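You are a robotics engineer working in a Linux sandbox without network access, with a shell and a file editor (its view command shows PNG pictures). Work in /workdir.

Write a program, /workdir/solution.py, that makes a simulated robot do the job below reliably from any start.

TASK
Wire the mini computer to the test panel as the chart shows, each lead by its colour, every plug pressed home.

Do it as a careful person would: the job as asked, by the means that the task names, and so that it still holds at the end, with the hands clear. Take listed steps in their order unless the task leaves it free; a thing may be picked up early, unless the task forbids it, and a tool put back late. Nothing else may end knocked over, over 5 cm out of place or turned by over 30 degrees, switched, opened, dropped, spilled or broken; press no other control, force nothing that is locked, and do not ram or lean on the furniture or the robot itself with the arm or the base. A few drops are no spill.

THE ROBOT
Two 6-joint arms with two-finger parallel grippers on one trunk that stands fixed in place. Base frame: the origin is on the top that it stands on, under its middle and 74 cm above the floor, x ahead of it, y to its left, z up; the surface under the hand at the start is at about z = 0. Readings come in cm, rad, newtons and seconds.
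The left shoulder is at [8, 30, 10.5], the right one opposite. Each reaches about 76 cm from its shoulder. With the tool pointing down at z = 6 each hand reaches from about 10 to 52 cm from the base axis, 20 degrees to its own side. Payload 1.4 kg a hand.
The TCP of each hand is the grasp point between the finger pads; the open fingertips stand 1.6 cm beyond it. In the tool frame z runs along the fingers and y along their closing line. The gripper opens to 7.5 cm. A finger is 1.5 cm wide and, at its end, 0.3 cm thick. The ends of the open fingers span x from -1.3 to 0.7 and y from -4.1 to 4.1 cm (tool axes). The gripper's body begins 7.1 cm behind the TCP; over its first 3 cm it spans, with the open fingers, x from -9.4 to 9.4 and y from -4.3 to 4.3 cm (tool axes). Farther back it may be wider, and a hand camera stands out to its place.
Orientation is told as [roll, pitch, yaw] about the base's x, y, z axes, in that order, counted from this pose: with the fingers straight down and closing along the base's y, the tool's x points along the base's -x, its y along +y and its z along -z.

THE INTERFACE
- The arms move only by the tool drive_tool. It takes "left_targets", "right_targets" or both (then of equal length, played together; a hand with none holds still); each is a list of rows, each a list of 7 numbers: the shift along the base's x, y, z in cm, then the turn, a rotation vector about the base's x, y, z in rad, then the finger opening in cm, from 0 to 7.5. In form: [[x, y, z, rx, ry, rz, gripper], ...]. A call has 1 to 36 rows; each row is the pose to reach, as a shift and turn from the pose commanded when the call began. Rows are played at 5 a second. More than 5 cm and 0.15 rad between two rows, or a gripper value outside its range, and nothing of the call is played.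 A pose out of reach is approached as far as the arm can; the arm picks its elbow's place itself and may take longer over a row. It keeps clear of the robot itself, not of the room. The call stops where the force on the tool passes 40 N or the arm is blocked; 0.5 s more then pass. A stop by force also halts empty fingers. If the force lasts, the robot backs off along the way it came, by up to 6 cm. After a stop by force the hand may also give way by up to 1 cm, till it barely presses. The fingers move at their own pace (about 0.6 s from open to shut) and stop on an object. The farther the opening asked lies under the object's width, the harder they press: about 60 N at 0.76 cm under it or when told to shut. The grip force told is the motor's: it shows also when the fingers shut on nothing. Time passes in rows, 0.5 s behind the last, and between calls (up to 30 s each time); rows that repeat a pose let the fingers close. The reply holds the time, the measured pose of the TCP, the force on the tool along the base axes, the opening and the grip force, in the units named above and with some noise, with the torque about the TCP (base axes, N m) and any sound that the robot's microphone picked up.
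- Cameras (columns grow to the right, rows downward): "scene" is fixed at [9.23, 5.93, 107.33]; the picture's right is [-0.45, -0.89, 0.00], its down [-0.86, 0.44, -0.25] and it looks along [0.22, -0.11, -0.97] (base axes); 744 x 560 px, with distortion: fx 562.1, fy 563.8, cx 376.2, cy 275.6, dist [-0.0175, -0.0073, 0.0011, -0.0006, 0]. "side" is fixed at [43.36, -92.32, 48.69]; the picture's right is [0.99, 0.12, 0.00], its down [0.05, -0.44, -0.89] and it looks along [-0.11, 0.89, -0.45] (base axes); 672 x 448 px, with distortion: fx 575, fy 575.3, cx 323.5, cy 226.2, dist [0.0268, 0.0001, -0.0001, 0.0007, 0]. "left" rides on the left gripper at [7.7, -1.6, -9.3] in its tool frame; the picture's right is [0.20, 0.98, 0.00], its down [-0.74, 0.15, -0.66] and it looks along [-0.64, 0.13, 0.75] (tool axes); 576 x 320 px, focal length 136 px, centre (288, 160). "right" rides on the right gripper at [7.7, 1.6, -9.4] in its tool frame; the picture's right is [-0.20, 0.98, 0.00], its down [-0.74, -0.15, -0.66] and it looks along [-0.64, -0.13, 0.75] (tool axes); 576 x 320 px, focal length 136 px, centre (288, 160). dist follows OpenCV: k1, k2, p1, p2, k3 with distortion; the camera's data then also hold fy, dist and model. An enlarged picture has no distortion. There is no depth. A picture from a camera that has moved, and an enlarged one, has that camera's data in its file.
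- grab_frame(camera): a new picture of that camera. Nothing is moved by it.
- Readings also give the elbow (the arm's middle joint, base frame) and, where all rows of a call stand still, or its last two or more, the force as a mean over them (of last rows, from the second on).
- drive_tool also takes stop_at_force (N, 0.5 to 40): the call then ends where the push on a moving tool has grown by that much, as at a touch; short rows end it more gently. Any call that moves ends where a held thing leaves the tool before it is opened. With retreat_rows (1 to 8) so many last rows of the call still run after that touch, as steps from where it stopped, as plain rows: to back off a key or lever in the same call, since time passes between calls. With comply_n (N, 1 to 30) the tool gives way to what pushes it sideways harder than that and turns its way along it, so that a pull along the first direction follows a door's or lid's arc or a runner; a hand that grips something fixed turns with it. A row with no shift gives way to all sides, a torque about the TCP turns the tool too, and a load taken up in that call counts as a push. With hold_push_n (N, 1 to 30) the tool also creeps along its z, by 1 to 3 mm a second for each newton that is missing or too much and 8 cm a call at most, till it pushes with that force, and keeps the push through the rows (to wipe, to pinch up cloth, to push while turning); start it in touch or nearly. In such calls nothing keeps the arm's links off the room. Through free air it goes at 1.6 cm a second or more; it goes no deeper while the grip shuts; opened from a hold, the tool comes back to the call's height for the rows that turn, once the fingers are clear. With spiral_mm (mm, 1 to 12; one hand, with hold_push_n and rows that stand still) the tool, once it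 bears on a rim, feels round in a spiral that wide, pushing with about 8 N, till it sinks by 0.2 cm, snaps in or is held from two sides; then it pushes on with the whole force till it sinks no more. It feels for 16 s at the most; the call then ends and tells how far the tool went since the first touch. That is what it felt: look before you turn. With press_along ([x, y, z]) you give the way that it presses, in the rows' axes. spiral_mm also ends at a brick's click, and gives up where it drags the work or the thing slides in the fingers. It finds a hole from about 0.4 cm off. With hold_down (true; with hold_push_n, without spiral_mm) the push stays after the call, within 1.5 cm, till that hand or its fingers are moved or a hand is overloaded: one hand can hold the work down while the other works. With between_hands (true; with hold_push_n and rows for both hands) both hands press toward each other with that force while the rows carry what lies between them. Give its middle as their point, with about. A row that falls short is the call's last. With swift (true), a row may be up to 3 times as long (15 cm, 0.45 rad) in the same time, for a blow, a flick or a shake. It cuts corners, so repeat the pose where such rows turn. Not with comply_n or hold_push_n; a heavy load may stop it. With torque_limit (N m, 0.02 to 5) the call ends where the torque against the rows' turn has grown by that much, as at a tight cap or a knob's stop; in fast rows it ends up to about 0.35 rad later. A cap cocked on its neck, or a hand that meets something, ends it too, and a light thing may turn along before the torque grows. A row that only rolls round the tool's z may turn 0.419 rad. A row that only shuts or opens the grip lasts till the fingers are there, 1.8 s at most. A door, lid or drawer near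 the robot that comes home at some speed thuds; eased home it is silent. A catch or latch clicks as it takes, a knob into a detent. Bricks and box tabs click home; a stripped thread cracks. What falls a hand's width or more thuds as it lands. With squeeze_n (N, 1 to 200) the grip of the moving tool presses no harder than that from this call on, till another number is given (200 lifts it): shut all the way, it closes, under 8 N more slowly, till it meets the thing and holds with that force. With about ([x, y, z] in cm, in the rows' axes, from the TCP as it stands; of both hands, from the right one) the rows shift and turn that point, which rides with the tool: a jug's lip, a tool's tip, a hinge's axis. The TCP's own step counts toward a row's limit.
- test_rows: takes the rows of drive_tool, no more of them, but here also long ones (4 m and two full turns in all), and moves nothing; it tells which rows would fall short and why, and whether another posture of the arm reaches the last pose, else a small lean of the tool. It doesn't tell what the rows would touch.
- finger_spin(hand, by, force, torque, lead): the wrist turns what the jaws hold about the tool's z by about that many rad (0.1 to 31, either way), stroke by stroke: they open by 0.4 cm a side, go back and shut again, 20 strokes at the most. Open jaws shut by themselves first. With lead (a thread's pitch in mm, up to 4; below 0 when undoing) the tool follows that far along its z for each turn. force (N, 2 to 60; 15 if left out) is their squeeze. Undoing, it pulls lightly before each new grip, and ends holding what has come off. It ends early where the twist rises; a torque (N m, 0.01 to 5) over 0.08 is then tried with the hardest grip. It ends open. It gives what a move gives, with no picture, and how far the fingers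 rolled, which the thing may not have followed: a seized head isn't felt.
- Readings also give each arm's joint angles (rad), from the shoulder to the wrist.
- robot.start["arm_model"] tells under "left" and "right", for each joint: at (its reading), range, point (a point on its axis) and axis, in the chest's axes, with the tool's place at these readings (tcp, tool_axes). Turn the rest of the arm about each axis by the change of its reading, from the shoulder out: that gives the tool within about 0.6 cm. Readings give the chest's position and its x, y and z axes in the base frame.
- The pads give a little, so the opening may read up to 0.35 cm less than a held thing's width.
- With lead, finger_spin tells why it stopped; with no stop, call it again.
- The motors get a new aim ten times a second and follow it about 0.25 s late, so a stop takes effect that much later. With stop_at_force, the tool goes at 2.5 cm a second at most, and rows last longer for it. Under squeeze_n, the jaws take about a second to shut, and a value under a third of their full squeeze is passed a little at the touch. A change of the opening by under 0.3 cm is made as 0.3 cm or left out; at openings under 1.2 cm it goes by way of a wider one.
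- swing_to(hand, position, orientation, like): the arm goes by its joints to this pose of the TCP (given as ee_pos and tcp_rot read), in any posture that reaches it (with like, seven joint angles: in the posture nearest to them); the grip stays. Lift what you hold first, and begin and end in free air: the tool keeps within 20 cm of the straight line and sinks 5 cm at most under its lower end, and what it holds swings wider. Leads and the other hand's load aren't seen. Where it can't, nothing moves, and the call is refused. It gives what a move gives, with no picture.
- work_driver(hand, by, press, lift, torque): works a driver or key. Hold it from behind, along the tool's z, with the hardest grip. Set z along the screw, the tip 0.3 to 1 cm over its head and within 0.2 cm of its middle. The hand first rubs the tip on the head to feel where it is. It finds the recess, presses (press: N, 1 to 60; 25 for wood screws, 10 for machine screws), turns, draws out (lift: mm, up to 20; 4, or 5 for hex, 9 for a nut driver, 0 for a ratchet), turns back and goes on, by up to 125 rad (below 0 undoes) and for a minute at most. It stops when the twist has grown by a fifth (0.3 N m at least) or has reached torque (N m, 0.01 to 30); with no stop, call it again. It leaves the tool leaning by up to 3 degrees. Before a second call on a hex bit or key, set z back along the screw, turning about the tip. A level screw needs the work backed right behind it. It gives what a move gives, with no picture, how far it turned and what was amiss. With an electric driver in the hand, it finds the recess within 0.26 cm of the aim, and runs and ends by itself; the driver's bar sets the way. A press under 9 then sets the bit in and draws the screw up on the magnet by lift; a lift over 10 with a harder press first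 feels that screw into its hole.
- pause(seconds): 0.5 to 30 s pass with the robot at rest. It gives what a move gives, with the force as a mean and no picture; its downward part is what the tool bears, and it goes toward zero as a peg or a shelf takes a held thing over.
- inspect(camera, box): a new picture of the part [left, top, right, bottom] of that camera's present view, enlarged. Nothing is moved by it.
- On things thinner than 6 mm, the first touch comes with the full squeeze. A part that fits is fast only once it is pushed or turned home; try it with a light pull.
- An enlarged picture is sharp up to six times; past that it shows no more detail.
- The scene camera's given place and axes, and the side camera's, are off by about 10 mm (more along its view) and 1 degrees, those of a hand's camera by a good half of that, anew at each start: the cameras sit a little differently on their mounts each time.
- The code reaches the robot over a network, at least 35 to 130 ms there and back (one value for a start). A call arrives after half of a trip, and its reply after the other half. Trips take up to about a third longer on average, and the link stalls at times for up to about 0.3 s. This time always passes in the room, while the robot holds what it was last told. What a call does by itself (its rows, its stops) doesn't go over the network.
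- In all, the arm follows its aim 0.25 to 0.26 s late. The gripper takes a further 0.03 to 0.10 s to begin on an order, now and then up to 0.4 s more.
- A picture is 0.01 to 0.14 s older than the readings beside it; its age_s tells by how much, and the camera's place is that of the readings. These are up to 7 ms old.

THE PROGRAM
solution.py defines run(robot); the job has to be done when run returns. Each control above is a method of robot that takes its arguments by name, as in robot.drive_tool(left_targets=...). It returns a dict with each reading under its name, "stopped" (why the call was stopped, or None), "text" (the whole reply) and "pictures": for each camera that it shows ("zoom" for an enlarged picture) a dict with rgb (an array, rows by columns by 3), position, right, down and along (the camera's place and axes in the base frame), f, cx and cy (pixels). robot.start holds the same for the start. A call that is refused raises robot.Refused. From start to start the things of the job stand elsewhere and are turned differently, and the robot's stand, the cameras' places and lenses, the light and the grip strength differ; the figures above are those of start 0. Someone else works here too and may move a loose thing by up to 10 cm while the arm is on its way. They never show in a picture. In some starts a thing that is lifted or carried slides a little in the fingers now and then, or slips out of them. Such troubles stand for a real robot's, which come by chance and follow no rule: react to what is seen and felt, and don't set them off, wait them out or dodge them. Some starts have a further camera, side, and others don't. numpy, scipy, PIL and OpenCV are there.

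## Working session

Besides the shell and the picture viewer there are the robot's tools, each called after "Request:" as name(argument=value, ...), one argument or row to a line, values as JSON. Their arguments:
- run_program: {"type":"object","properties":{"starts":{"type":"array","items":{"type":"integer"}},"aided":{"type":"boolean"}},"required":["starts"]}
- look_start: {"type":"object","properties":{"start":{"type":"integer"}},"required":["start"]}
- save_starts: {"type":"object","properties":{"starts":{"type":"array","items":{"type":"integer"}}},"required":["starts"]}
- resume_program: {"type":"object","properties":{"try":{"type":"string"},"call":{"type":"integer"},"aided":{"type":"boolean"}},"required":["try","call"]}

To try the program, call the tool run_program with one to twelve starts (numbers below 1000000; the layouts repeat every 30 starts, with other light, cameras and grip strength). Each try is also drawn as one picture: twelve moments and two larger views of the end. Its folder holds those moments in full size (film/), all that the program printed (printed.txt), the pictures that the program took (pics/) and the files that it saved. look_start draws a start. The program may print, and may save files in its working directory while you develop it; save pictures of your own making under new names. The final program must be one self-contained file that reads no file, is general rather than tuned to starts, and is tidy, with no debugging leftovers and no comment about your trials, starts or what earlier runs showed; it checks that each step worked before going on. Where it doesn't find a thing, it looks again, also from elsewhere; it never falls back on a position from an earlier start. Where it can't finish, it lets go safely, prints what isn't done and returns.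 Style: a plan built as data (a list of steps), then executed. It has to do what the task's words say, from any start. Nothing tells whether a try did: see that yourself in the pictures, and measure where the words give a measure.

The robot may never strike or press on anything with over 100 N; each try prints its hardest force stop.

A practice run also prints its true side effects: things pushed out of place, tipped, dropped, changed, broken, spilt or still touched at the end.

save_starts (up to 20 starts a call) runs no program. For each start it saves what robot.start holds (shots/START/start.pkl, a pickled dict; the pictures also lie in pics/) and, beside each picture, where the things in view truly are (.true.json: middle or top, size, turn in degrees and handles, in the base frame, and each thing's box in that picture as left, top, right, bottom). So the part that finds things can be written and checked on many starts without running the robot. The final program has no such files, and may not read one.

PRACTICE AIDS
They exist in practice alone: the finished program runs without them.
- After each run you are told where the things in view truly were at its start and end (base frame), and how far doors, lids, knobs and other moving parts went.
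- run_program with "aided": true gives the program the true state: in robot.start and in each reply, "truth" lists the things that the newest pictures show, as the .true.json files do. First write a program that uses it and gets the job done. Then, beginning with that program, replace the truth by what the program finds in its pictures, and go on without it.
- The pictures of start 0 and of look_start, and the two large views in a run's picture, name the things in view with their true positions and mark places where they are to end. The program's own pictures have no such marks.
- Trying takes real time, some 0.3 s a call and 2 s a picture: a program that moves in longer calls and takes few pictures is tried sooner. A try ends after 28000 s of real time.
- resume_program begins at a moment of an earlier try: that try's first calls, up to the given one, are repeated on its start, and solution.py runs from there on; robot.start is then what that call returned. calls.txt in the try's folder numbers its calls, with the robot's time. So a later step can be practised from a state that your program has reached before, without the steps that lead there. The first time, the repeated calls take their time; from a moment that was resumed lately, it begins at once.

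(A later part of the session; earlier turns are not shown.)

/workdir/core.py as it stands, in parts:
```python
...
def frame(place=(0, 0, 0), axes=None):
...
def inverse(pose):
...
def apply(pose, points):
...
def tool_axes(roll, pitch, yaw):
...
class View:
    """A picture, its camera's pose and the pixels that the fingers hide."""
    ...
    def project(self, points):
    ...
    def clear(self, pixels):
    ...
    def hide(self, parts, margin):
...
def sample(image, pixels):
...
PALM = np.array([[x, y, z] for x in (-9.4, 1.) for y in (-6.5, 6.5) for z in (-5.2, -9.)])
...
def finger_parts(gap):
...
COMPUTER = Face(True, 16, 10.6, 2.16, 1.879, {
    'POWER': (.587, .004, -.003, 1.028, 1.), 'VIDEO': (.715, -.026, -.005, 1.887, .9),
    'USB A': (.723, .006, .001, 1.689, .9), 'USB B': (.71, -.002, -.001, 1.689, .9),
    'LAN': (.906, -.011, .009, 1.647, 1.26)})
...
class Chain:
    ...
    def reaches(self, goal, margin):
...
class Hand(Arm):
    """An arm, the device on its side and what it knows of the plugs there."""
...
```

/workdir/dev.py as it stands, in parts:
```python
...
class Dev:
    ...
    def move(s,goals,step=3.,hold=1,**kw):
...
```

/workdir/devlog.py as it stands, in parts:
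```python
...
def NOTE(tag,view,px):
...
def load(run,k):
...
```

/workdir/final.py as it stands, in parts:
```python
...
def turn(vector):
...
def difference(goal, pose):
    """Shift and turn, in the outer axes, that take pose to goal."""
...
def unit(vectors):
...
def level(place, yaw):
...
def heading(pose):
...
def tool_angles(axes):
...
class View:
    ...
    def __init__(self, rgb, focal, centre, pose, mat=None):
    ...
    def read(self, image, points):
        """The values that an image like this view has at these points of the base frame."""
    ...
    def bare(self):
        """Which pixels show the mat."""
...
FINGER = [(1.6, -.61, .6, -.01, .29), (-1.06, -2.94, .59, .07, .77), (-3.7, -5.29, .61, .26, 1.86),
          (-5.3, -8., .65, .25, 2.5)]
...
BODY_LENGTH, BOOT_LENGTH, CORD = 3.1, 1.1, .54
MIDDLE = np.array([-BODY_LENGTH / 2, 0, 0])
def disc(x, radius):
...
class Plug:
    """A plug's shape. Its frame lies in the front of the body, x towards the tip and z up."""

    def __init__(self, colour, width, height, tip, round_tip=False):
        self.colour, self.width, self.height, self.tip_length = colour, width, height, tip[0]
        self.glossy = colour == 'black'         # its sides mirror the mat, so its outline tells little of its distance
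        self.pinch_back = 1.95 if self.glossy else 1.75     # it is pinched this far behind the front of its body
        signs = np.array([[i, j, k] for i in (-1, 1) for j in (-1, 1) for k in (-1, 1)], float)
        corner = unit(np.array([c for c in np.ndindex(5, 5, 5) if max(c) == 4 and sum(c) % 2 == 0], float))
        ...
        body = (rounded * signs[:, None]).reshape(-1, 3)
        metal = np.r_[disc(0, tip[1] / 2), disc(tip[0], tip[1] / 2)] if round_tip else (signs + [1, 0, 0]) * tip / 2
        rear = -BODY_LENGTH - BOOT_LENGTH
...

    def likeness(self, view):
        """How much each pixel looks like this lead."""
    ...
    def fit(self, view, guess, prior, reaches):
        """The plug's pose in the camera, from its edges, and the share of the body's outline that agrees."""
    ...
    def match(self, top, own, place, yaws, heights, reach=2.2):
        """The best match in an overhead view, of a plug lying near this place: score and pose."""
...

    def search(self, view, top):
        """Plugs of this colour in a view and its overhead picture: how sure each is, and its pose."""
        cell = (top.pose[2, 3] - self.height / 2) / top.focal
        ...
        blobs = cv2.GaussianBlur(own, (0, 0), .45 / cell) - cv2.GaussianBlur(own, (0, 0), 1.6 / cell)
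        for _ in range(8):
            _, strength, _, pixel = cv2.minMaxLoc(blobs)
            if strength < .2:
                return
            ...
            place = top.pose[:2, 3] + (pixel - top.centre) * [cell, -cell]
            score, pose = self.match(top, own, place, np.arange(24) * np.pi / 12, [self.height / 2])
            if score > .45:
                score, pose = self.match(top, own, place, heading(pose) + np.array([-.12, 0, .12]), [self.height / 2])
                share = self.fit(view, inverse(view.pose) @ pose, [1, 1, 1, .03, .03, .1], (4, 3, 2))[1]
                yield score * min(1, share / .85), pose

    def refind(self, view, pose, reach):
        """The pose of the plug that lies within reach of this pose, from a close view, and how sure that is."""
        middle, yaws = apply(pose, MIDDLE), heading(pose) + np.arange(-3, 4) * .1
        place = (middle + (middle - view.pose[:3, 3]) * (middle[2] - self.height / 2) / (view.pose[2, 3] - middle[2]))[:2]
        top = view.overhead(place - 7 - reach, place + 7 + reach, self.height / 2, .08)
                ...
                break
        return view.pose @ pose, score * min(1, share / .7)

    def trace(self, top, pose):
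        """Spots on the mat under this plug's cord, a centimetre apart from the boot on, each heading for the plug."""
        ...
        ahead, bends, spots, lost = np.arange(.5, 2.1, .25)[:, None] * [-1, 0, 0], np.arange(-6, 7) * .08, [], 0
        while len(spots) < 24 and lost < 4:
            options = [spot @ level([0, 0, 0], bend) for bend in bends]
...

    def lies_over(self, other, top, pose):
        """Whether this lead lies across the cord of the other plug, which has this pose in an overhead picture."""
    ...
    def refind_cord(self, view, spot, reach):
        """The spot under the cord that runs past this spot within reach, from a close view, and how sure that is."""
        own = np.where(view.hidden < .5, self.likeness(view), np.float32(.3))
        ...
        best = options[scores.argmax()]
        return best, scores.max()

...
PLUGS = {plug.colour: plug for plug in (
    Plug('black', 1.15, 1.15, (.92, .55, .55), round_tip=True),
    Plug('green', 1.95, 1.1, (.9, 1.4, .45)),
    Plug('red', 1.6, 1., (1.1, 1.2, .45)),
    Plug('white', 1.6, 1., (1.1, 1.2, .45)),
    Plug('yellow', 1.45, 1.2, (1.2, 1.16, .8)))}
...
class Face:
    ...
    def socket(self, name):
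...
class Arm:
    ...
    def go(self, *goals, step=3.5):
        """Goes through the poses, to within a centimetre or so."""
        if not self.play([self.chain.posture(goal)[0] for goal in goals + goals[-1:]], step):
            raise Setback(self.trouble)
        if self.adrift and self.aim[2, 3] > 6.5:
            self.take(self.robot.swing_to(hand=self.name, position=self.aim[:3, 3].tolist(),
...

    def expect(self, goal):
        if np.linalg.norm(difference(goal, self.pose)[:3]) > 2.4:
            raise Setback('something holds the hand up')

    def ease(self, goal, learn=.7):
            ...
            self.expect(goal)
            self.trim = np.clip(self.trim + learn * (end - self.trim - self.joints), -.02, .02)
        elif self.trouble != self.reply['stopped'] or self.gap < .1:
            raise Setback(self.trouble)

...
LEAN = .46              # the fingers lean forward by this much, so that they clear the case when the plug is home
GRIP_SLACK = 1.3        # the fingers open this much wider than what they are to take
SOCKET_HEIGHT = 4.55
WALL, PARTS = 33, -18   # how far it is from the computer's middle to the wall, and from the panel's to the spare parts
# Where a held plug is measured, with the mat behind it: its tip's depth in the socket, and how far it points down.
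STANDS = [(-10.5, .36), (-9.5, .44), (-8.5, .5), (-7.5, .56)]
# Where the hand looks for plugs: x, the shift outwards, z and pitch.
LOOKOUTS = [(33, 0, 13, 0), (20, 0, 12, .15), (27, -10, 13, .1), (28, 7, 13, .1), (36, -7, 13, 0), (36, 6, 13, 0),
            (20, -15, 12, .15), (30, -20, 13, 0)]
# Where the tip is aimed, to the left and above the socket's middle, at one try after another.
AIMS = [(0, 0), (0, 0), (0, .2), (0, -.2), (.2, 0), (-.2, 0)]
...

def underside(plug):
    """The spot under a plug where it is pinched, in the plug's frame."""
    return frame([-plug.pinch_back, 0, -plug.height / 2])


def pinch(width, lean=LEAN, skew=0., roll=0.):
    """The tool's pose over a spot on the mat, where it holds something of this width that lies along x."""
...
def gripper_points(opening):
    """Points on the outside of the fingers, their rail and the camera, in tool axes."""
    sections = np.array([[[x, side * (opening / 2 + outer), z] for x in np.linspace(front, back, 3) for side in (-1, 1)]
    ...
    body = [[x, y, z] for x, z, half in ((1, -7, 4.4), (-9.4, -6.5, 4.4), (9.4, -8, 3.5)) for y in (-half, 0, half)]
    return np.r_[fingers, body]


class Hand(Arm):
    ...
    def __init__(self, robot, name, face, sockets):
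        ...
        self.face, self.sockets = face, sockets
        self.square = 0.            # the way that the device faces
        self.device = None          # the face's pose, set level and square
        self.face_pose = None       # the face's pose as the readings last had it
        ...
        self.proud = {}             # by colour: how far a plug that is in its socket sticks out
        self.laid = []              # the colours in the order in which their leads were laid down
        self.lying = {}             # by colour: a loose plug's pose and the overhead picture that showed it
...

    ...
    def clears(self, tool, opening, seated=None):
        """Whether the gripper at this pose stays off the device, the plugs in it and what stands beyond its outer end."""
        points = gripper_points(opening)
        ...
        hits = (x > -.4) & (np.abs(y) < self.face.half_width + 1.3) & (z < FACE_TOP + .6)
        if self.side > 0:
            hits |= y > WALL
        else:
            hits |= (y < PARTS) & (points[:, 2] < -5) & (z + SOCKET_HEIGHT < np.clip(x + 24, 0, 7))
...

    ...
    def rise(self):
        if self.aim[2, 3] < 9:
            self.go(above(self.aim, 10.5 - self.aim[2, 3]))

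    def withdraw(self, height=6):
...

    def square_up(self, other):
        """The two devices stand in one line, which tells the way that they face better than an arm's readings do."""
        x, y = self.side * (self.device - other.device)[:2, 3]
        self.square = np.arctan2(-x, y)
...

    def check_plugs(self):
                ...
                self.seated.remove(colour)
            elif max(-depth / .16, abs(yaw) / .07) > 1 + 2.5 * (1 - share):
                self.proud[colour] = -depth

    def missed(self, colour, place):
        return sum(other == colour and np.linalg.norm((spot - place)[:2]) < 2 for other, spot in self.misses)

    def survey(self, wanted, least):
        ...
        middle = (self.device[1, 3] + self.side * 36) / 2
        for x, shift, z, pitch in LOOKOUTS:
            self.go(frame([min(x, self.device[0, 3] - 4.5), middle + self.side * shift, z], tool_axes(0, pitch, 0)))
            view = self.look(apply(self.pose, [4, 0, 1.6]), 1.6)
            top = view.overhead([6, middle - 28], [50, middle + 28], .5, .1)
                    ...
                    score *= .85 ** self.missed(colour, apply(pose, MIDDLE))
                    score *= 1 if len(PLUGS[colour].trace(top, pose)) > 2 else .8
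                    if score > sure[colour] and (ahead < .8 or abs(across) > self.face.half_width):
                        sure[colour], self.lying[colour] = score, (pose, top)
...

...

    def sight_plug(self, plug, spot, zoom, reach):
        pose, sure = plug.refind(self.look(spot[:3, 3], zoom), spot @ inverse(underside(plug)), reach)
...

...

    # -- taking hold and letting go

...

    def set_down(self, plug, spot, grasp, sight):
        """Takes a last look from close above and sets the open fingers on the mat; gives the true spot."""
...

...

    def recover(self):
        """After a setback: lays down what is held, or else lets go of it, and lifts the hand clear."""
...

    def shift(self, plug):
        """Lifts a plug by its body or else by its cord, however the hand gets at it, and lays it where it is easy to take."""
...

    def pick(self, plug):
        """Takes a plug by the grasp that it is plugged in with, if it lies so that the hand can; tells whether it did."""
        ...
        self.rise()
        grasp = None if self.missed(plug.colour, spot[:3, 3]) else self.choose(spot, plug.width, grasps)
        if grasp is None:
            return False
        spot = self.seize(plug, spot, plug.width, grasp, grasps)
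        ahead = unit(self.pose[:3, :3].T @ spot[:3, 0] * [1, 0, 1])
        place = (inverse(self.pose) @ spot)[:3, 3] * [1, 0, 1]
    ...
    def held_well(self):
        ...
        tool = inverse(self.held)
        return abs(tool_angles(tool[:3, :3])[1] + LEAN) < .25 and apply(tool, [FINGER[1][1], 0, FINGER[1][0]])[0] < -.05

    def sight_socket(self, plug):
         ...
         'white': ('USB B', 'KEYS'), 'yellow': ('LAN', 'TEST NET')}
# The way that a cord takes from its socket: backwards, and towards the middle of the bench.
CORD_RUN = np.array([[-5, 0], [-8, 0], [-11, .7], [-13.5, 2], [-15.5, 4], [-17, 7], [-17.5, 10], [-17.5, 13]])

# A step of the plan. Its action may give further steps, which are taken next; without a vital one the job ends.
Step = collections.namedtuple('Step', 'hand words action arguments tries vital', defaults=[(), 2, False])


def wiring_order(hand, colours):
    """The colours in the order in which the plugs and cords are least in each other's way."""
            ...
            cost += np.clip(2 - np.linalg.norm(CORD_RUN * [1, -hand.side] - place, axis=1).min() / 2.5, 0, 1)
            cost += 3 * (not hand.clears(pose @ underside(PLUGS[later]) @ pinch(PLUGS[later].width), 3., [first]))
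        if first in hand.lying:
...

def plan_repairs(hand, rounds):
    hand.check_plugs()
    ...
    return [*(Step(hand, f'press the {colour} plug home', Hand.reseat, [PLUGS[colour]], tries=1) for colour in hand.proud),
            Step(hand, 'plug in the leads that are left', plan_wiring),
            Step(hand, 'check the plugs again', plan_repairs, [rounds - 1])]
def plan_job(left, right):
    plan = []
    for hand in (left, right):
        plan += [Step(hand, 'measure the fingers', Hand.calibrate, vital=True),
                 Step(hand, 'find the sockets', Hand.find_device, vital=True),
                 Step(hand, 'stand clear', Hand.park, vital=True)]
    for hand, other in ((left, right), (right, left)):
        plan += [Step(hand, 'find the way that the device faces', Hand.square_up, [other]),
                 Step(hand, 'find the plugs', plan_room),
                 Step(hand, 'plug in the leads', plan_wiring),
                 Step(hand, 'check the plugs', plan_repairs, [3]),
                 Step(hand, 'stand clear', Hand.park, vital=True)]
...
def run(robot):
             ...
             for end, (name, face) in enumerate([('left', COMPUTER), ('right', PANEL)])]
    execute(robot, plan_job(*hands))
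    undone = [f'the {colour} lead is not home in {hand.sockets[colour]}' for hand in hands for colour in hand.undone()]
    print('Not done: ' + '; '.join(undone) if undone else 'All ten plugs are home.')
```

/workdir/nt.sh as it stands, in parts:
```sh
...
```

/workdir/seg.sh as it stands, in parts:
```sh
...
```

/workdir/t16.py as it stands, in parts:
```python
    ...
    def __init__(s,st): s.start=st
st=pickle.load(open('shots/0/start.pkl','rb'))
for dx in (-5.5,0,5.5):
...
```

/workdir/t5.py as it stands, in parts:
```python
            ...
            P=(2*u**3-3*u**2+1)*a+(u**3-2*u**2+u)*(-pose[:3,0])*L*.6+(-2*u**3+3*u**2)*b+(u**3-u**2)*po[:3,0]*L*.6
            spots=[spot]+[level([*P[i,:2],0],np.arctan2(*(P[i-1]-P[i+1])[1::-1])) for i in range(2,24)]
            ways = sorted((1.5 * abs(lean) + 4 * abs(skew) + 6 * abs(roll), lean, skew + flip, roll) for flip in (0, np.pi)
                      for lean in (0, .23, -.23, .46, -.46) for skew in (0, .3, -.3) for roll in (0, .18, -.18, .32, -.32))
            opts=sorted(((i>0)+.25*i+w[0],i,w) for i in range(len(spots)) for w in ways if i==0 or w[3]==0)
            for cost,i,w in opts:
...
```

```bash
cd /workdir; ./nt.sh 024_start40 4 0.8 48 56 59 47; ./seg.sh 024_start40 437 462 150; ./seg.sh 024_start40 561 587 150
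```

```text
p 5 t 437.3 at [20.52 -30.32 12.35] err [0.52 0.14 0.35 -0.12 -0.91 -0.9] F [1.5, 0.1, 1.3] gap 7.49
STEP right plug the white lead into KEYS 437.3
p 17 t 444.1 at [26.44 -29.53 6.77] err [0.08 -0.04 0.57 0.29 0.5 -0.52] F [-0.6, -1.2, 0.8] gap 2.86
 note 127 plug white 0.73 keep 94
lying 0.837 [26.26 -30.5 0.5] [0.01 -0.11 -86.9]
grasp [0. -0.46 0.]
p 13 t 447.6 at [26.19 -29.36 3.53] err [0.09 -0.15 0.08 -0.65 0.52 -0.43] F [0.3, -0.4, 0.4] gap 2.86
 note 128 plug white 0.50 keep 95
lying 0.521 [25.97 -30.5 0.51] [0.09 -0.42 -86.7]
p 13 t 451.0 at [26.24 -29.42 2.91] err [0.43 -0.24 1.56 -1.36 -0.79 -0.19] F [-3.0, 1.1, 13.7] gap 2.84
p 4 t 452.6 at [27.12 -29.38 2.93] err [1.31 -0.2 1.58 -1.39 -2.71 -0.41] F [-0.5, 0.4, 11.9] gap 0.0
grip -1.6 [-0.67 1.21 -1.04]
p 4 t 454.4 at [27.17 -29.4 3.09] err [1.36 -0.22 1.74 -1.56 -2.87 -0.33] F [0.0, 0.1, 0.6] gap 2.9
STOP t: 454.4 | left_ee_pos: [26.23, 31.95, 12.86] | left_tcp_rot: [0.009, 0.0, 0.007] | left_force: [1.7, -0.3, 1.0] | left_mean force: [0.76, -0.05,
p 13 t 457.6 at [26.82 -29.31 2.51] err [1.01 -0.13 1.61 -1.65 -5.67 1.39] F [-2.6, 2.2, 30.6] gap 2.9
p 4 t 459.2 at [26.43 -29.49 2.49] err [0.62 -0.31 1.59 -2.08 -4.57 1.35] F [-4.2, 3.1, 29.1] gap 0.0
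grip -1.6 [-0.54 0.52 -0.62]
p 4 t 460.8 at [27.63 -29.4 2.67] err [1.82 -0.22 1.77 -1.94 -7.58 1.03] F [-0.9, 1.9, 28.7] gap 2.88
SETBACK the fingers did not close on the lead alone
p 3 t 561.4 at [31.57 -22.42 12.64] err [0.88 0.03 -0.03 -0.41 -1.42 0.24] F [-0.1, -1.7, -1.0] gap 2.79
STEP right plug the green lead into SCREEN 561.4
p 18 t 565.7 at [28.13 -28.81 7.09] err [0.64 0.17 0.89 -0.57 0.35 0.72] F [0.3, 1.6, 1.2] gap 3.29
 note 147 plug green 0.89 keep 112
lying 0.807 [27.29 -29.72 0.74] [2.33 1.46 -91.84]
grasp [0. -0.46 0.]
p 13 t 569.2 at [27.89 -28.61 4.1] err [0.64 -0.17 0.19 -1.5 0.87 0.08] F [0.8, -0.3, -0.5] gap 3.29
p 11 t 572.0 at [27.52 -28.62 3.91] err [0.59 -0.24 0.24 -1.47 0.84 -0.13] F [-0.9, 1.8, -2.1] gap 3.29
 note 148 plug green 0.91 keep 113
lying 0.77 [27.11 -29.69 0.76] [2.77 0.61 -91.26]
p 13 t 575.3 at [27.8 -28.44 2.92] err [0.88 -0.19 1.4 -1.57 -0.19 0.26] F [-0.2, 0.9, 10.9] gap 3.29
p 4 t 576.9 at [27.51 -28.47 2.94] err [0.59 -0.22 1.42 -1.54 0.57 0.58] F [-0.6, 1.4, 9.4] gap 0.0
grip -1.95 [-0.37 0.48 -0.93]
p 4 t 578.5 at [28.65 -28.42 3.05] err [1.73 -0.17 1.53 -1.8 -2.18 0.24] F [0.8, 0.4, 8.3] gap 3.19
p 11 t 581.2 at [28.67 -28.44 3.] err [1.75 -0.19 1.92 -1.93 -2.33 0.26] F [-1.1, 1.7, 13.2] gap 3.2
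p 4 t 583.0 at [27.58 -28.49 2.88] err [0.66 -0.24 1.8 -1.94 0.43 0.71] F [-2.7, 1.1, 13.2] gap 0.0
grip -1.95 [-0.36 0.55 -0.87]
p 4 t 584.6 at [28.93 -28.48 3.03] err [2.01 -0.23 1.95 -2.14 -2.88 0.24] F [-0.7, 0.7, 12.6] gap 3.19
SETBACK the fingers did not close on the lead alone
p 4 t 586.0 at [26.9 -28.61 10.3] err [0.54 -0.37 -0.18 -2.14 1.17 0.14] F [-0.2, -0.7, -1.6] gap 3.2
STEP right plug the green lead into SCREEN 586.0
```

View /workdir/v/a.png

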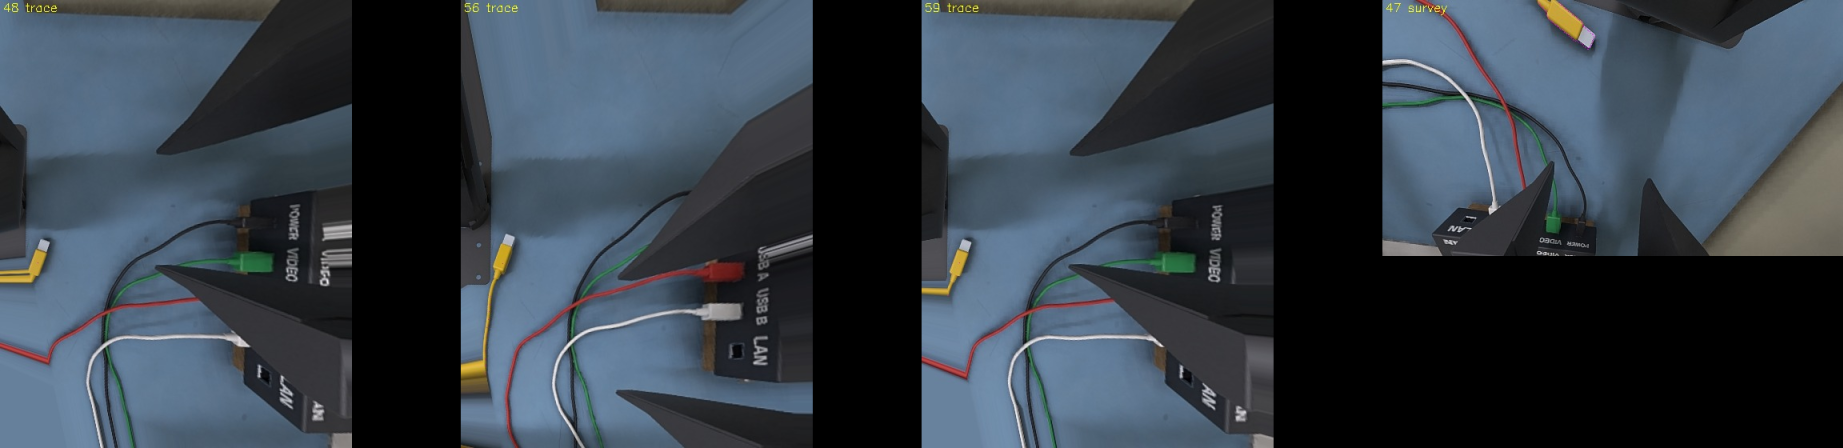

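```bash
cd /workdir; cat > t19.py <<'E'
import pickle,numpy as np,cv2,sys
from core import *
from mont import mont
st=pickle.load(open('shots/0/start.pkl','rb'))
class R: start=st
H=Hand(R,'left',COMPUTER,{}); middle=25.5; ims=[]
def cover(x,shift,z,pitch,target,zoom):
    pose=frame([x,middle+shift,z],tool_axes(0,pitch,0))
    point,half=apply(H.in_camera,target),H.size/2/zoom
    mid=np.clip(H.focal*point[:2]/point[2]+H.size/2,half,H.size-half)
    v=View(np.zeros((320,576,3)),H.focal*zoom,(H.size/2-(mid-half))*zoom,pose@inverse(H.in_camera),None)
    v.hide([apply(H.in_camera,p) for p in finger_parts(7.5)+[PALM]],3)
    xs,ys=np.meshgrid(np.arange(6,44,.125),np.arange(50,-3,-.125)); P=np.stack([xs,ys,0*xs+.5],-1)
    c=apply(inverse(v.pose),P); px=v.project(c); ok=v.clear(px.reshape(-1,2)[:30000]) if 0 else None
    inside_=((px>3)&(px<[572,316])).all(-1)&(sample(v.hidden,px)<.5)&(c[...,2]>0)
    gy,gx=np.gradient(px[...,0]),np.gradient(px[...,1]); J=np.sqrt(np.abs(gy[0]*gx[1]-gy[1]*gx[0]))*8
    im=cv2.applyColorMap(np.uint8(np.clip(J*12,0,255)),cv2.COLORMAP_JET)*inside_[...,None].astype(np.uint8)
    for g in range(10,44,10): cv2.line(im,((g-6)*8,0),((g-6)*8,999),(255,255,255),1)
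    for g in range(0,50,10): cv2.line(im,(0,(50-g)*8),(999,(50-g)*8),(255,255,255),1)
    cv2.putText(im,str((x,shift,z,pitch,target[:2],zoom,H.chain.reaches(pose,.03))),(0,12),0,.36,(255,255,255),1); ims.append(im)
for a in eval(sys.argv[1]): cover(*a)
cv2.imwrite('v/a.png',mont(ims,6,1))
E
python3 t19.py "[(33,0,13,0,[4,0,1.6],1.6),(20,0,12,.15,[4,0,1.6],1.6),(20,-15,12,.15,[4,0,1.6],1.6),(20,0,12,.15,[8,0,1.6],1.6),(22,-3,13,.3,[5,0,1.6],1.6),(23,-10,14,.3,[5,0,1.6],1.5)]"
```

```text
(no output)
```

View /workdir/v/a.png

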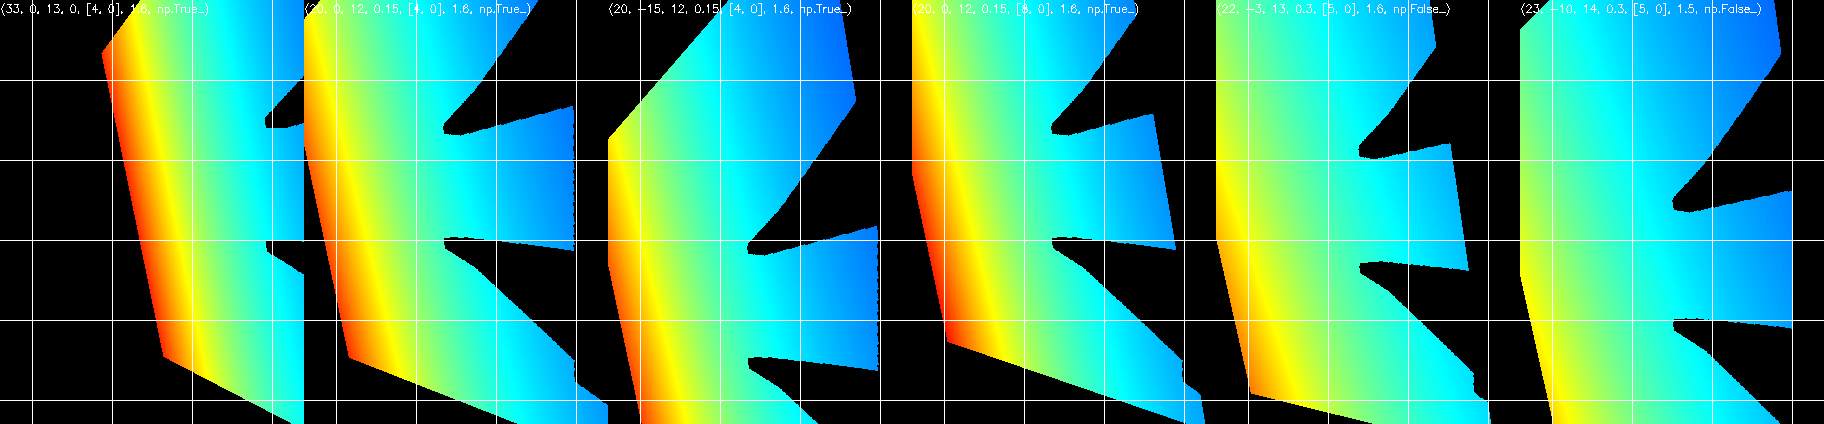

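```bash
cd /workdir; sed -i 's/def cover(x,shift,z,pitch,target,zoom):/def cover(x,shift,z,pitch,yaw,target=[4,0,1.6],zoom=1.6):/; s/tool_axes(0,pitch,0))/tool_axes(0,pitch,yaw))/; s/str((x,shift,z,pitch,target\[:2\],zoom,H.chain.reaches(pose,.03)))/str((x,shift,z,pitch,yaw,bool(H.chain.reaches(pose,.03))))/' t19.py; python3 t19.py "[(20,-12,12,.15,1.),(20,-12,12,.15,1.4),(22,-8,12,.2,1.),(21,-16,12,.2,.7),(23,0,12,.15,-1.),(19,-14,12,.15,0.4)]"
```

```text
(no output)
```

View /workdir/v/a.png

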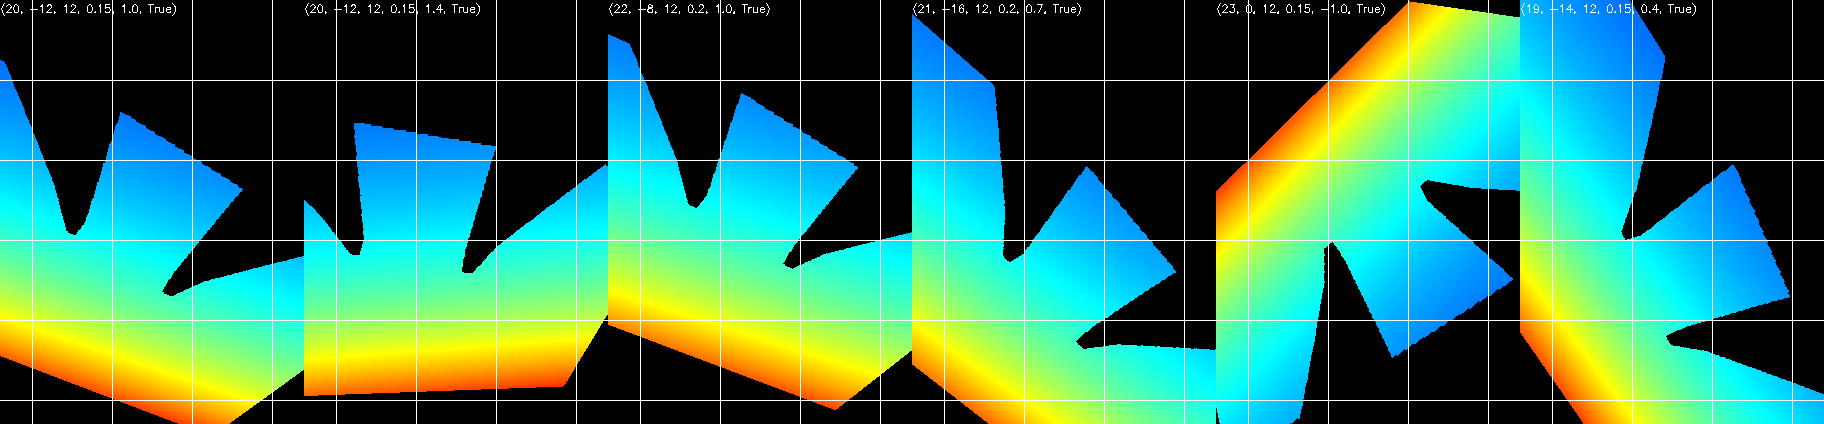

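```bash
cd /workdir; cp -r src src_v4b; python3 - <<'E'
import re
def sub(path,*pairs):
    s=open(path).read()
    for a,b in pairs:
        assert s.count(a)==1,(path,a,s.count(a))
        s=s.replace(a,b)
    open(path,'w').write(s)

sub('src/c_plug.py',
('''    def __init__(self, colour, width, height, tip, round_tip=False):
''','''    def __init__(self, colour, width, height, tip):
'''),
('''        self.pinch_back = 1.95 if self.glossy else 1.75     # it is pinched this far behind the front of its body
''','''        self.on_side = Plug(colour, height, width, (tip[0], tip[2], tip[1])) if width > height else None
'''),
('''if round_tip else''','''if width == height else'''),
(''', round_tip=True)''',''')'''),
('''    def search(self, view, top):
''','''    def either_way(self, examine):
        """How sure the better finding is, of the plug lying flat or on its side, and its pose as if it lay flat."""
        sure, pose = examine(self)
        if sure < .75 and self.on_side:
            other, turned = examine(self.on_side)
            LOG('  side', self.colour, sure, other)  #dev
            if .9 * other > sure:
                return .9 * other, turned @ frame([0, 0, (self.height - self.width) / 2])
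        return sure, pose

    def search(self, view, top):
'''),
('''        for _ in range(8):
            _, strength, _, pixel = cv2.minMaxLoc(blobs)
''','''        mat, ring = np.maximum(top.bare(), .3 * top.hidden), disc(0, 3.2)[:, ::-1]

        def examine(shape):
            score, pose = shape.match(top, own, place, np.arange(24) * np.pi / 12, [shape.height / 2])
            if score < .45:
                return 0., pose
            score, pose = shape.match(top, own, place, heading(pose) + np.array([-.12, 0, .12]), [shape.height / 2])
            share = shape.fit(view, inverse(view.pose) @ pose, [1, 1, 1, .03, .03, .1], (4, 3, 2))[1]
            return score * min(1, share / .85), pose

        for _ in range(8):
            _, strength, _, pixel = cv2.minMaxLoc(blobs)
'''),
('''            score, pose = self.match(top, own, place, np.arange(24) * np.pi / 12, [self.height / 2])
            if score > .45:
                score, pose = self.match(top, own, place, heading(pose) + np.array([-.12, 0, .12]), [self.height / 2])
                share = self.fit(view, inverse(view.pose) @ pose, [1, 1, 1, .03, .03, .1], (4, 3, 2))[1]
                yield score * min(1, share / .85), pose
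''','''            if top.read(mat, ring + [*place, 0]).mean() > .25:
                yield self.either_way(examine)
'''),
('''        """The pose of the plug that lies within reach of this pose, from a close view, and how sure that is."""
        middle, yaws = apply(pose, MIDDLE), heading(pose) + np.arange(-3, 4) * .1
''','''        """From a close view: how sure it is that the plug lies within reach of the spot, and its pose."""
        middle, yaws = apply(spot @ inverse(self.underside), MIDDLE), heading(spot) + np.arange(-3, 4) * .1
'''),
('def refind(self, view, pose, reach)','def refind(self, view, spot, reach)'),
('''        return view.pose @ pose, score * min(1, share / .7)
''','''        return score * min(1, share / .7), view.pose @ pose
'''),
('len(spots) < 24','len(spots) < 32'),
('''        """The spot under the cord that runs past this spot within reach, from a close view, and how sure that is."""''',
 '''        """From a close view: how sure it is that the cord runs past within reach of the spot, and the spot under it."""'''),
('return best, scores.max()','return scores.max(), best'),
('''        self.on_side = Plug''','''        self.underside = frame([-1.95, 0, -height / 2])     # the spot under it where it is pinched
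        self.on_side = Plug'''),
)
for f in ('src/f_hand.py','src/g_job.py'):
    s=open(f).read()
    s=s.replace('''def underside(plug):
    """The spot under a plug where it is pinched, in the plug's frame."""
    return frame([-plug.pinch_back, 0, -plug.height / 2])


''','')
    s=s.replace('underside(plug)','plug.underside').replace('underside(PLUGS[later])','PLUGS[later].underside')
    open(f,'w').write(s)

sub('src/e_arm.py',
('''        if not self.play([self.chain.posture(goal)[0] for goal in goals + goals[-1:]], step):
            raise Setback(self.trouble)
''','''        whole = self.play([self.chain.posture(goal)[0] for goal in goals + goals[-1:]], step)
        if not whole and (self.reply['stopped'] or self.distance(goals[-1]) > 1.5):
            raise Setback(self.trouble)
'''),
('''    def expect(self, goal):
        if np.linalg.norm(difference(goal, self.pose)[:3]) > 2.4:
''','''    def distance(self, goal):
        return np.linalg.norm(difference(goal, self.pose)[:3])

    def expect(self, goal):
        if self.distance(goal) > 2.4:
'''),
('-.02, .02)','-.04, .04)'),
('''        elif self.trouble != self.reply['stopped'] or self.gap < .1:
''','''        elif self.gap < .1 or (not self.reply['stopped'] and self.distance(goal) > 1.2):
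'''),
)
E
grep -n "" src/f_hand.py | sed -n '1,56p' >/dev/null; python3 - <<'E'
def sub(path,*pairs):
    s=open(path).read()
    for a,b in pairs:
        assert s.count(a)==1,(path,a,s.count(a))
        s=s.replace(a,b)
    open(path,'w').write(s)
def between(path,a,b,new):
    s=open(path).read(); i=s.index(a); j=s.index(b,i); open(path,'w').write(s[:i]+new+s[j:])
F='/workdir/src/f_hand.py'
sub(F,
('''GRIP_SLACK = 1.3        # the fingers open this much wider than what they are to take
''','''GRIP_SLACK = 1.3        # the fingers open at least this much wider than what they are to take
ROLL_OVER = 1.1         # a plug on its side falls flat when its cord is laid down with this much roll
'''),
('WALL, PARTS = 33, -18 ','WALL, PARTS = 34, -18 '),
('''# Where the hand looks for plugs: x, the shift outwards, z and pitch.
LOOKOUTS = [(33, 0, 13, 0), (20, 0, 12, .15), (27, -10, 13, .1), (28, 7, 13, .1), (36, -7, 13, 0), (36, 6, 13, 0),
            (20, -15, 12, .15), (30, -20, 13, 0)]
''','''# Where the hand looks for plugs: x, the shift outwards, z, pitch and the turn outwards.
LOOKOUTS = [(33, 0, 13, 0, 0), (20, -1, 12, .15, .3), (19, -14, 12, .15, .4), (27, -10, 13, .1, 0), (28, 5, 13, .1, 0),
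            (36, 6, 13, 0, 0), (36, -7, 13, 0, 0), (30, -20, 13, 0, 0)]
# The way that a cord takes from its socket: backwards, and towards the middle of the bench.
CORD_RUN = np.array([[-3, 0], [-5, 0], [-7, 0], [-9, .2], [-11, .7], [-13.5, 2], [-15.5, 4], [-17, 7], [-17.5, 10], [-17.5, 13]])
LEAD_SPAN = 57          # a plug may be taken this far from the socket that holds the lead's other end
'''),
('''    """Points on the outside of the fingers, their rail and the camera, in tool axes."""''','''    """Points on the outside of the fingers, their rail, the camera and the wrist, in tool axes."""'''),
('''    return np.r_[fingers, body]
''','''    wrist = [[x, y, z] for x in (-3.5, 3.5) for y in (-3.5, 3.5) for z in (-13, -17, -21)]
    return np.r_[fingers, body, wrist]
'''),
('''        self.square = 0.            # the way that the device faces
''','''        self.other = None           # the other hand
        self.square = 0.            # the way that the device faces
'''),
('''        self.laid = []  ''','''        self.tipped = set()         # the colours whose plugs lie on their sides
        self.attempts = collections.Counter()
        self.laid = []  '''),
('''        """Whether the gripper at this pose stays off the device, the plugs in it and what stands beyond its outer end."""''',
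 '''        """Whether the hand at this pose stays off the mat, the device, the plugs in it and what stands beside it."""'''),
('''        if self.side > 0:
            hits |= y > WALL
''','''        hits |= (points[:, 2] < -3) & (z + SOCKET_HEIGHT < .4)
        if self.side > 0:
            wrist = apply(tool, [0, 0, -17])
            motor = wrist + 7.5 * unit((wrist - self.chain.points[0]) * [1, 1, 0]) + [0, 4, 0]
            hits |= np.maximum(y, apply(inverse(self.device), motor)[1]) > WALL
'''),
('''            self.go(above(self.aim, 10.5 - self.aim[2, 3]))
''','''            free = above(self.aim, 2.5)
            self.go(free, raised(free, max(0, 10.5 - free[2, 3])))
'''),
('''    def square_up(self, other):
''','''    def square_up(self):
'''),
('(self.device - other.device)','(self.device - self.other.device)'),
('-depth / .16','-depth / .21'),
('''    def missed(self, colour, place):
''','''    def off_cord(self, colour, points, length=None):
        """How far points on the mat are from the way that this colour's cord takes once it is plugged in."""
        points = apply(inverse(self.device @ self.face.socket(self.sockets[colour])), points)[..., None, :2]
        return np.linalg.norm(CORD_RUN[:length] * [1, -self.side] - points, axis=-1).min(-1)

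    def missed(self, colour, place):
'''),
('''        for x, shift, z, pitch in LOOKOUTS:
            self.go(frame([min(x, self.device[0, 3] - 4.5), middle + self.side * shift, z], tool_axes(0, pitch, 0)))
''','''        for x, shift, z, pitch, yaw in LOOKOUTS:
            self.go(frame([min(x, self.device[0, 3] - 4.5), middle + self.side * shift, z],
                          tool_axes(0, pitch, self.side * yaw)))
'''),
('''                    score *= 1 if len(PLUGS[colour].trace(top, pose)) > 2 else .8
''','''                    if score > sure[colour]:
                        score *= np.interp(len(PLUGS[colour].trace(top, pose)), [2, 4, 16], [.8, .9, 1])
'''),
)
between(F,'    def sight_plug(','    # -- taking hold','''    def sight(self, plug, spot, by_cord, zoom, reach):
        """Finds the spot again from close by; tells, too, whether there is room to open the fingers wide."""
        view = self.look(spot[:3, 3], zoom)
        if by_cord:
            sure, spot = plug.refind_cord(view, spot, reach)
        else:
            sure, pose = plug.either_way(lambda shape: shape.refind(view, spot, reach))
            spot = pose @ plug.underside
        LOG('cord' if by_cord else 'lying', sure, spot[:3, 3], Rotation.from_matrix(spot[:3, :3]).as_euler('xyz', True))  #dev
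        if sure < .34:
            raise Setback('the lead is not where it was')
        return spot

''')
between(F,'    def set_down(','    def recover(','''    def hover(self, tool):
        for _ in range(3):
            if self.distance(above(tool, 1.9)) < .6 and abs((inverse(tool) @ self.pose)[1, 3]) < .25:
                return
            self.ease(above(tool, 1.9))

    def set_down(self, plug, spot, by_cord, grasp):
        """Takes a last look from close above and sets the open fingers on the mat; gives the true spot."""
        for _ in range(3):
            self.ease(above(spot @ grasp, 1.9))
            spot = self.sight(plug, spot, by_cord, 5., 1.4)
            self.hover(spot @ grasp)
            self.ease(raised(spot @ grasp, -.25), learn=0)
            high = (self.pose - spot @ grasp)[2, 3]
            if high > .3: LOG('HIGH', high)  #dev
            if plug.glossy and not by_cord and .3 < high < .75:
                spot = raised(spot, high)
            elif high < .75:
                return spot
        raise Setback('the fingers do not get down beside the lead')

    def seize(self, plug, spot, by_cord, grasp, others):
        """Closes the fingers on a plug or its cord, by this grasp or a similar one of the others; gives the true spot."""
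        width = CORD if by_cord else plug.width
        lay, top = self.lying.pop(plug.colour)
        beside = top.read(plug.room(top), apply(spot, [[0, side * (width / 2 + 1.3), 0] for side in (-1, 1)])).min()
        self.misses.append((plug.colour, spot[:3, 3]))
        self.fresh, self.opening = False, opening_for(width, grasp)
        self.go(above(spot @ grasp, 9), above(spot @ grasp, 4.5))
        spot = self.sight(plug, spot, by_cord, 3., 4.)
        grasp = self.choose(spot, width, [other for other in others if np.linalg.norm(difference(other, grasp)[3:]) < .65], .07)
        if grasp is None:
            raise Setback('the lead is out of reach there')
        self.opening = opening_for(width, grasp)
        if beside > .9 and abs(grasp[2, 1]) < .1 and self.clears(spot @ grasp, self.opening + 1):
            self.opening += 1
        LOG('grasp', tool_angles(grasp[:3, :3]), beside, self.opening - width)  #dev
        spot = self.set_down(plug, spot, by_cord, grasp)
        self.grip(0.)
        if by_cord and self.gap < .16:
            self.let_go(width)
            self.ease(raised(spot @ grasp, -.7), learn=0)
            self.grip(0.)
        LOG('grip', self.gap - width, (inverse(spot @ grasp) @ self.pose)[:3, 3])  #dev
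        least = .09 if by_cord else plug.height - .2
        if not least < self.gap < width + .14 + width * abs(grasp[2, 1]) / 2:
            self.let_go(width)
            raise Setback('the fingers did not close on the lead alone')
        if not by_cord:
            lay = spot @ inverse(plug.underside)
            self.tipped.discard(plug.colour)
            if plug.on_side and self.gap < (plug.width + plug.height) / 2 - .08:
                self.tipped.add(plug.colour)
        self.load = plug, inverse(level([*lay[:2, 3], plug.height / 2], heading(lay))) @ self.pose
        self.misses = [miss for miss in self.misses if miss[0] != plug.colour]
        return spot

    def let_go(self, width=0.):
        self.load = None
        self.grip(min(max(self.gap, width) + GRIP_SLACK, 7.5))

    def bed_costs(self, beds, coming):
        """How crowded each of these poses of the held plug is, how near to the cords and how far to go."""
        plug, hold = self.load
        points = np.array([apply(bed, np.arange(-4.5, .6, 1.)[:, None] * [1, 0, 0]) for bed in beds])
        room = np.min([top.read(plug.room(top), points) for top in self.maps], (0, 2))
        moves = np.array([difference(bed @ hold, self.pose) for bed in beds])
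        costs = (.08 * np.linalg.norm(moves[:, :2], axis=1) + .15 * np.abs(moves[:, 5]) * np.linalg.norm(hold[:2, 3])
                 + 3 * np.clip(2.2 - room, 0, None) - np.minimum(room, 3.5))
        for colour in self.seated.union(coming):
            costs += 2 * np.clip(3.5 - self.off_cord(colour, points, 6).min(1), 0, None)
        if plug.colour in self.other.seated:
            anchor = (self.other.device @ self.other.face.socket(self.other.sockets[plug.colour]))[:3, 3]
            return costs + 5 * np.clip(np.linalg.norm(points[:, 0] - anchor, axis=1) - LEAD_SPAN, 0, None)
        return costs + .3 * np.clip(self.side * moves[:, 1], 0, None)

    def choose_bed(self, coming, rolls):
        """Where the tool has to go, with one of these rolls, for its plug to lie free and in easy reach; or None."""
        plug, hold = self.load
        beds = [level([self.device[0, 3] - back, self.side * y, plug.height / 2], self.side * yaw)
                for back in np.arange(6.5, 19, 1.5) for y in np.arange(12, 45, 2.) for yaw in (.35, .6, .85, 1.1, 1.35, 1.6)]
        slack = frame([0, -self.side * max(0, np.linalg.norm(hold[:2, 3]) - 7) / 2, 0])
        costs = self.bed_costs(beds, coming)
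        for i, roll in itertools.product(np.argsort(costs), rolls):
            tool = slack @ beds[i] @ frame([0, 0, .9 * abs(roll)], turn([roll, 0, 0])) @ hold
            if (self.suits(frame([.7, 0, 0]) @ beds[i] @ plug.underside @ pinch(plug.width), plug.width + 3, .25)
                    and self.suits(tool, 3., .07) and self.admits(raised(tool, 6), tool)):
                LOG('bed', apply(beds[i], MIDDLE), np.degrees(heading(beds[i])), costs[i], roll)  #dev
                return tool
        LOG('bed none')  #dev
        return None

    def lay_down(self, coming=(), roll_over=False):
        """Lays the plug that hangs in the fingers on a free part of the mat, clear of the cords of the coming colours."""
        plug, hold = self.load
        height = min(5 + .4 * np.linalg.norm(hold[:2, 3]), 10)
        self.withdraw(height)
        tool = self.choose_bed(coming, (ROLL_OVER, -ROLL_OVER)) if roll_over else None
        if tool is not None:
            self.tipped.discard(plug.colour)
        else:
            tool = self.choose_bed(coming, (0,))
        if tool is None:
            tool = frame([self.device[0, 3] - 10, self.aim[1, 3], hold[2, 3] + plug.height / 2], self.aim[:3, :3])
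        self.go(raised(tool, height), raised(tool, .6), step=2.5)
        LOG('laid', self.gap)  #dev
        self.laid.append(plug.colour)
        self.let_go()

''')
between(F,'    def shift(','    def pick(','''    def shift(self, plug, coming=()):
        """Lifts a plug by its body or else by its cord, however the hand gets at it, and lays it flat where it is easy to take."""
        pose, top = self.locate(plug, anew=True)
        spots = [pose @ plug.underside] + plug.trace(top, pose)[1:]
        NOTE('trace', top, top.project(apply(inverse(top.pose), np.array([s[:3, 3] for s in spots]))))  #dev
        room = top.read(plug.room(top), np.array([spot[:3, 3] for spot in spots]))
        tipped, options = plug.colour in self.tipped, []
        for i, spot in enumerate(spots):
            width = CORD if i else plug.width
            cost = (i > 0) + .25 * i + 7 * max(0, width / 2 + 1.3 - room[i]) + 5 * self.missed(plug.colour, spot[:3, 3])
            cost += 5 * (tipped and not 0 < i < 4)
            ways = sorted((1.5 * abs(lean) + 4 * abs(skew) + (40 if i else 6) * abs(roll), lean, skew + flip, roll)
                          for flip in (0, np.pi) for lean in (0, .23, -.23, .46, -.46) for skew in (0, .3, -.3)
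                          for roll in (0, .18, -.18, .32, -.32))
            grasps = [pinch(width, *way[1:]) for way in ways]
            options += [(cost + way[0], i, width, grasp, grasps) for way, grasp in zip(ways, grasps)]
        for _, i, width, grasp, others in sorted(options, key=lambda option: option[0]):
            if self.choose(spots[i], width, [grasp]) is not None:
                LOG('SHIFT', plug.colour, i, room[i], tipped)  #dev
                self.seize(plug, spots[i], i > 0, grasp, others)
                if i > 3:
                    self.tipped.discard(plug.colour)
                return self.lay_down(coming, i > 0 and plug.colour in self.tipped)
        self.misses.append((plug.colour, spots[0][:3, 3]))
        del self.lying[plug.colour]
        raise Setback('the lead is out of reach')

''')
sub(F,
('''        grasp = None if self.missed(plug.colour, spot[:3, 3]) else self.choose(spot, plug.width, grasps)
        if grasp is None:
            return False
        spot = self.seize(plug, spot, plug.width, grasp, grasps)
''','''        awkward = plug.colour in self.tipped or self.missed(plug.colour, spot[:3, 3])
        grasp = None if awkward else self.choose(spot, plug.width, grasps)
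        if grasp is None:
            return False
        spot = self.seize(plug, spot, False, grasp, grasps)
        if plug.colour in self.tipped:
            LOG('TIPPED')  #dev
            self.let_go()
            return False
'''),
('''        return abs(tool_angles(tool[:3, :3])[1] + LEAN) < .25 and apply(tool, [FINGER[1][1], 0, FINGER[1][0]])[0] < -.05
''','''        LOG('corner', tool_angles(tool[:3, :3])[1] + LEAN, apply(tool, [FINGER[1][1], 0, FINGER[1][0]])[0])  #dev
        return -.25 < tool_angles(tool[:3, :3])[1] + LEAN < .33 and apply(tool, [FINGER[1][1], 0, FINGER[1][0]])[0] < .2
'''),
('''        """Finds the spot again from close by; tells, too, whether there is room to open the fingers wide."""''','''        """Finds the spot under a plug or its cord again, from close by."""'''),
)
G='/workdir/src/g_job.py'
between(G,'# The way that a cord takes','\n# A step of the plan','')
between(G,'def wiring_order(','def plan_repairs(','''def shuts_in(hand, first, later):
    """Whether the later plug lies where the hand can't take it once the first is plugged in."""
    plug = PLUGS[later]
    spot = hand.lying[later][0] @ plug.underside
    return (hand.off_cord(first, spot[:3, 3], 5) < 2.7
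            or not hand.clears(frame([.5, 0, 0]) @ spot @ pinch(plug.width), 3., [first]))


def wiring_order(hand, colours):
    """The colours in the order in which the plugs and cords are least in each other's way."""
    costs = {}
    for first, later in itertools.permutations(colours, 2):
        places = [hand.side * hand.face.places[hand.sockets[colour]] for colour in (first, later)]
        cost = .2 * (places[0] > places[1]) + .7 * hand.attempts[first]
        cost += next((colour == later for colour in reversed(hand.laid) if colour in (first, later)), False)
        if later in hand.lying:
            cost += np.clip(2 - hand.off_cord(first, apply(hand.lying[later][0], MIDDLE)) / 2.5, 0, 1)
            cost += 3 * shuts_in(hand, first, later)
        if first in hand.lying:
            pose, top = hand.lying[first]
            beside = np.array([[x, y, 0] for x in (-2.8, -1.5) for y in np.arange(-1.6, 1.7, .2)])
            cost += 1.5 * (top.read(PLUGS[later].likeness(top), apply(pose, beside)).max() > .7)
            cost += 3 * PLUGS[later].lies_over(PLUGS[first], top, pose)
        else:
            cost += 2
        costs[first, later] = cost
    return min(itertools.permutations(colours), key=lambda order: sum(costs[pair] for pair in itertools.combinations(order, 2)))


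def connect(hand, plug):
    """Takes a plug, after laying it flat and within reach if need be, and presses it home."""
    hand.attempts[plug.colour] += 1
    for _ in range(8):
        if plug.colour in hand.seated:
            return
        if hand.pick(plug):
            return hand.insert(plug)
        if hand.fresh:
            hand.shift(plug)
        else:
            hand.locate(plug, anew=True)
    raise Setback('the plug does not come within reach')


def plan_wiring(hand, rounds):
    """Looks at the loose plugs and plans the next move."""
    loose = [colour for colour in hand.sockets if colour not in hand.seated]
    if not rounds or not loose:
        return []
    hand.survey(loose, 2)
    first, *rest = wiring_order(hand, loose)
    LOG('order', first, *rest)  #dev
    step = Step(hand, f'plug the {first} lead into {hand.sockets[first]}', connect, [PLUGS[first]])
    for colour in rest:
        if colour in hand.lying and hand.laid.count(colour) + len(hand.missed_places(colour)) < 3 and shuts_in(hand, first, colour):
            step = Step(hand, f'make room at the {colour} plug', Hand.shift, [PLUGS[colour], [first]], tries=1)
    return [step, Step(hand, 'look at the loose plugs', plan_wiring, [rounds - 1])]


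''')
sub(G,
('len(hand.missed_places(colour))','sum(miss[0] == colour for miss in hand.misses)'),
("Step(hand, 'plug in the leads that are left', plan_wiring),","Step(hand, 'look at the loose plugs', plan_wiring, [3]),"),
('''    for hand, other in ((left, right), (right, left)):
        plan += [Step(hand, 'find the way that the device faces', Hand.square_up, [other]),
                 Step(hand, 'find the plugs', plan_room),
                 Step(hand, 'plug in the leads', plan_wiring),
''','''    for hand in (left, right):
        plan += [Step(hand, 'find the way that the device faces', Hand.square_up),
                 Step(hand, 'look at the loose plugs', plan_wiring, [13]),
'''),
('''    execute(robot, plan_job(*hands))
''','''    hands[0].other, hands[1].other = hands[::-1]
    execute(robot, plan_job(*hands))
'''),
)
E
python3 build.py; python3 -c "import core"; python3 -m pyflakes final.py 2>&1 | head; sed -i 's/underside(plug)/plug.underside/; s/range(2,24)/range(2,32)/; s/if i==0 or w\[3\]==0)/)/; s/((i>0)+.25\*i+w\[0\],i,w)/((i>0)+.25*i+w[0]+34*abs(w[3])*(i>0),i,w)/' t5.py; grep -n "face .*4.55" runs/0[12]*/out.txt | grep -v note | awk -F'[/:]' '!s[$2]++{print $2, $5}' | sed -E 's/face.*\] \[/ /; s/4\.55.*//' | tr '\n' ';' | tr -s ' '
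```

```text
python3.13: No module named pyflakes
014_start0 sight 15 tip [-0.17 -0.02 -0.44 -0.09 2.22 0.11] face [ 40.93 -29.87 ;020_start0 40.66 15.56 ;021_start0 40.71 15.56 ;022_start18 40.3 21.01 ;022_start4 35.67 19.45 ;022_start9 40.59 15.83 ;023_start34 35.59 19.57 ;023_start48 40.67 20.4 ;023_start50 40.16 9.15 ;024_start38 35.68 20.44 ;024_start40 35.69 20.3 ;024_start41 40.68 15.93 ;024_start42 40.4 14.52 ;024_start44 40.69 15.88 ;024_start46 40.45 15.14 ;
```

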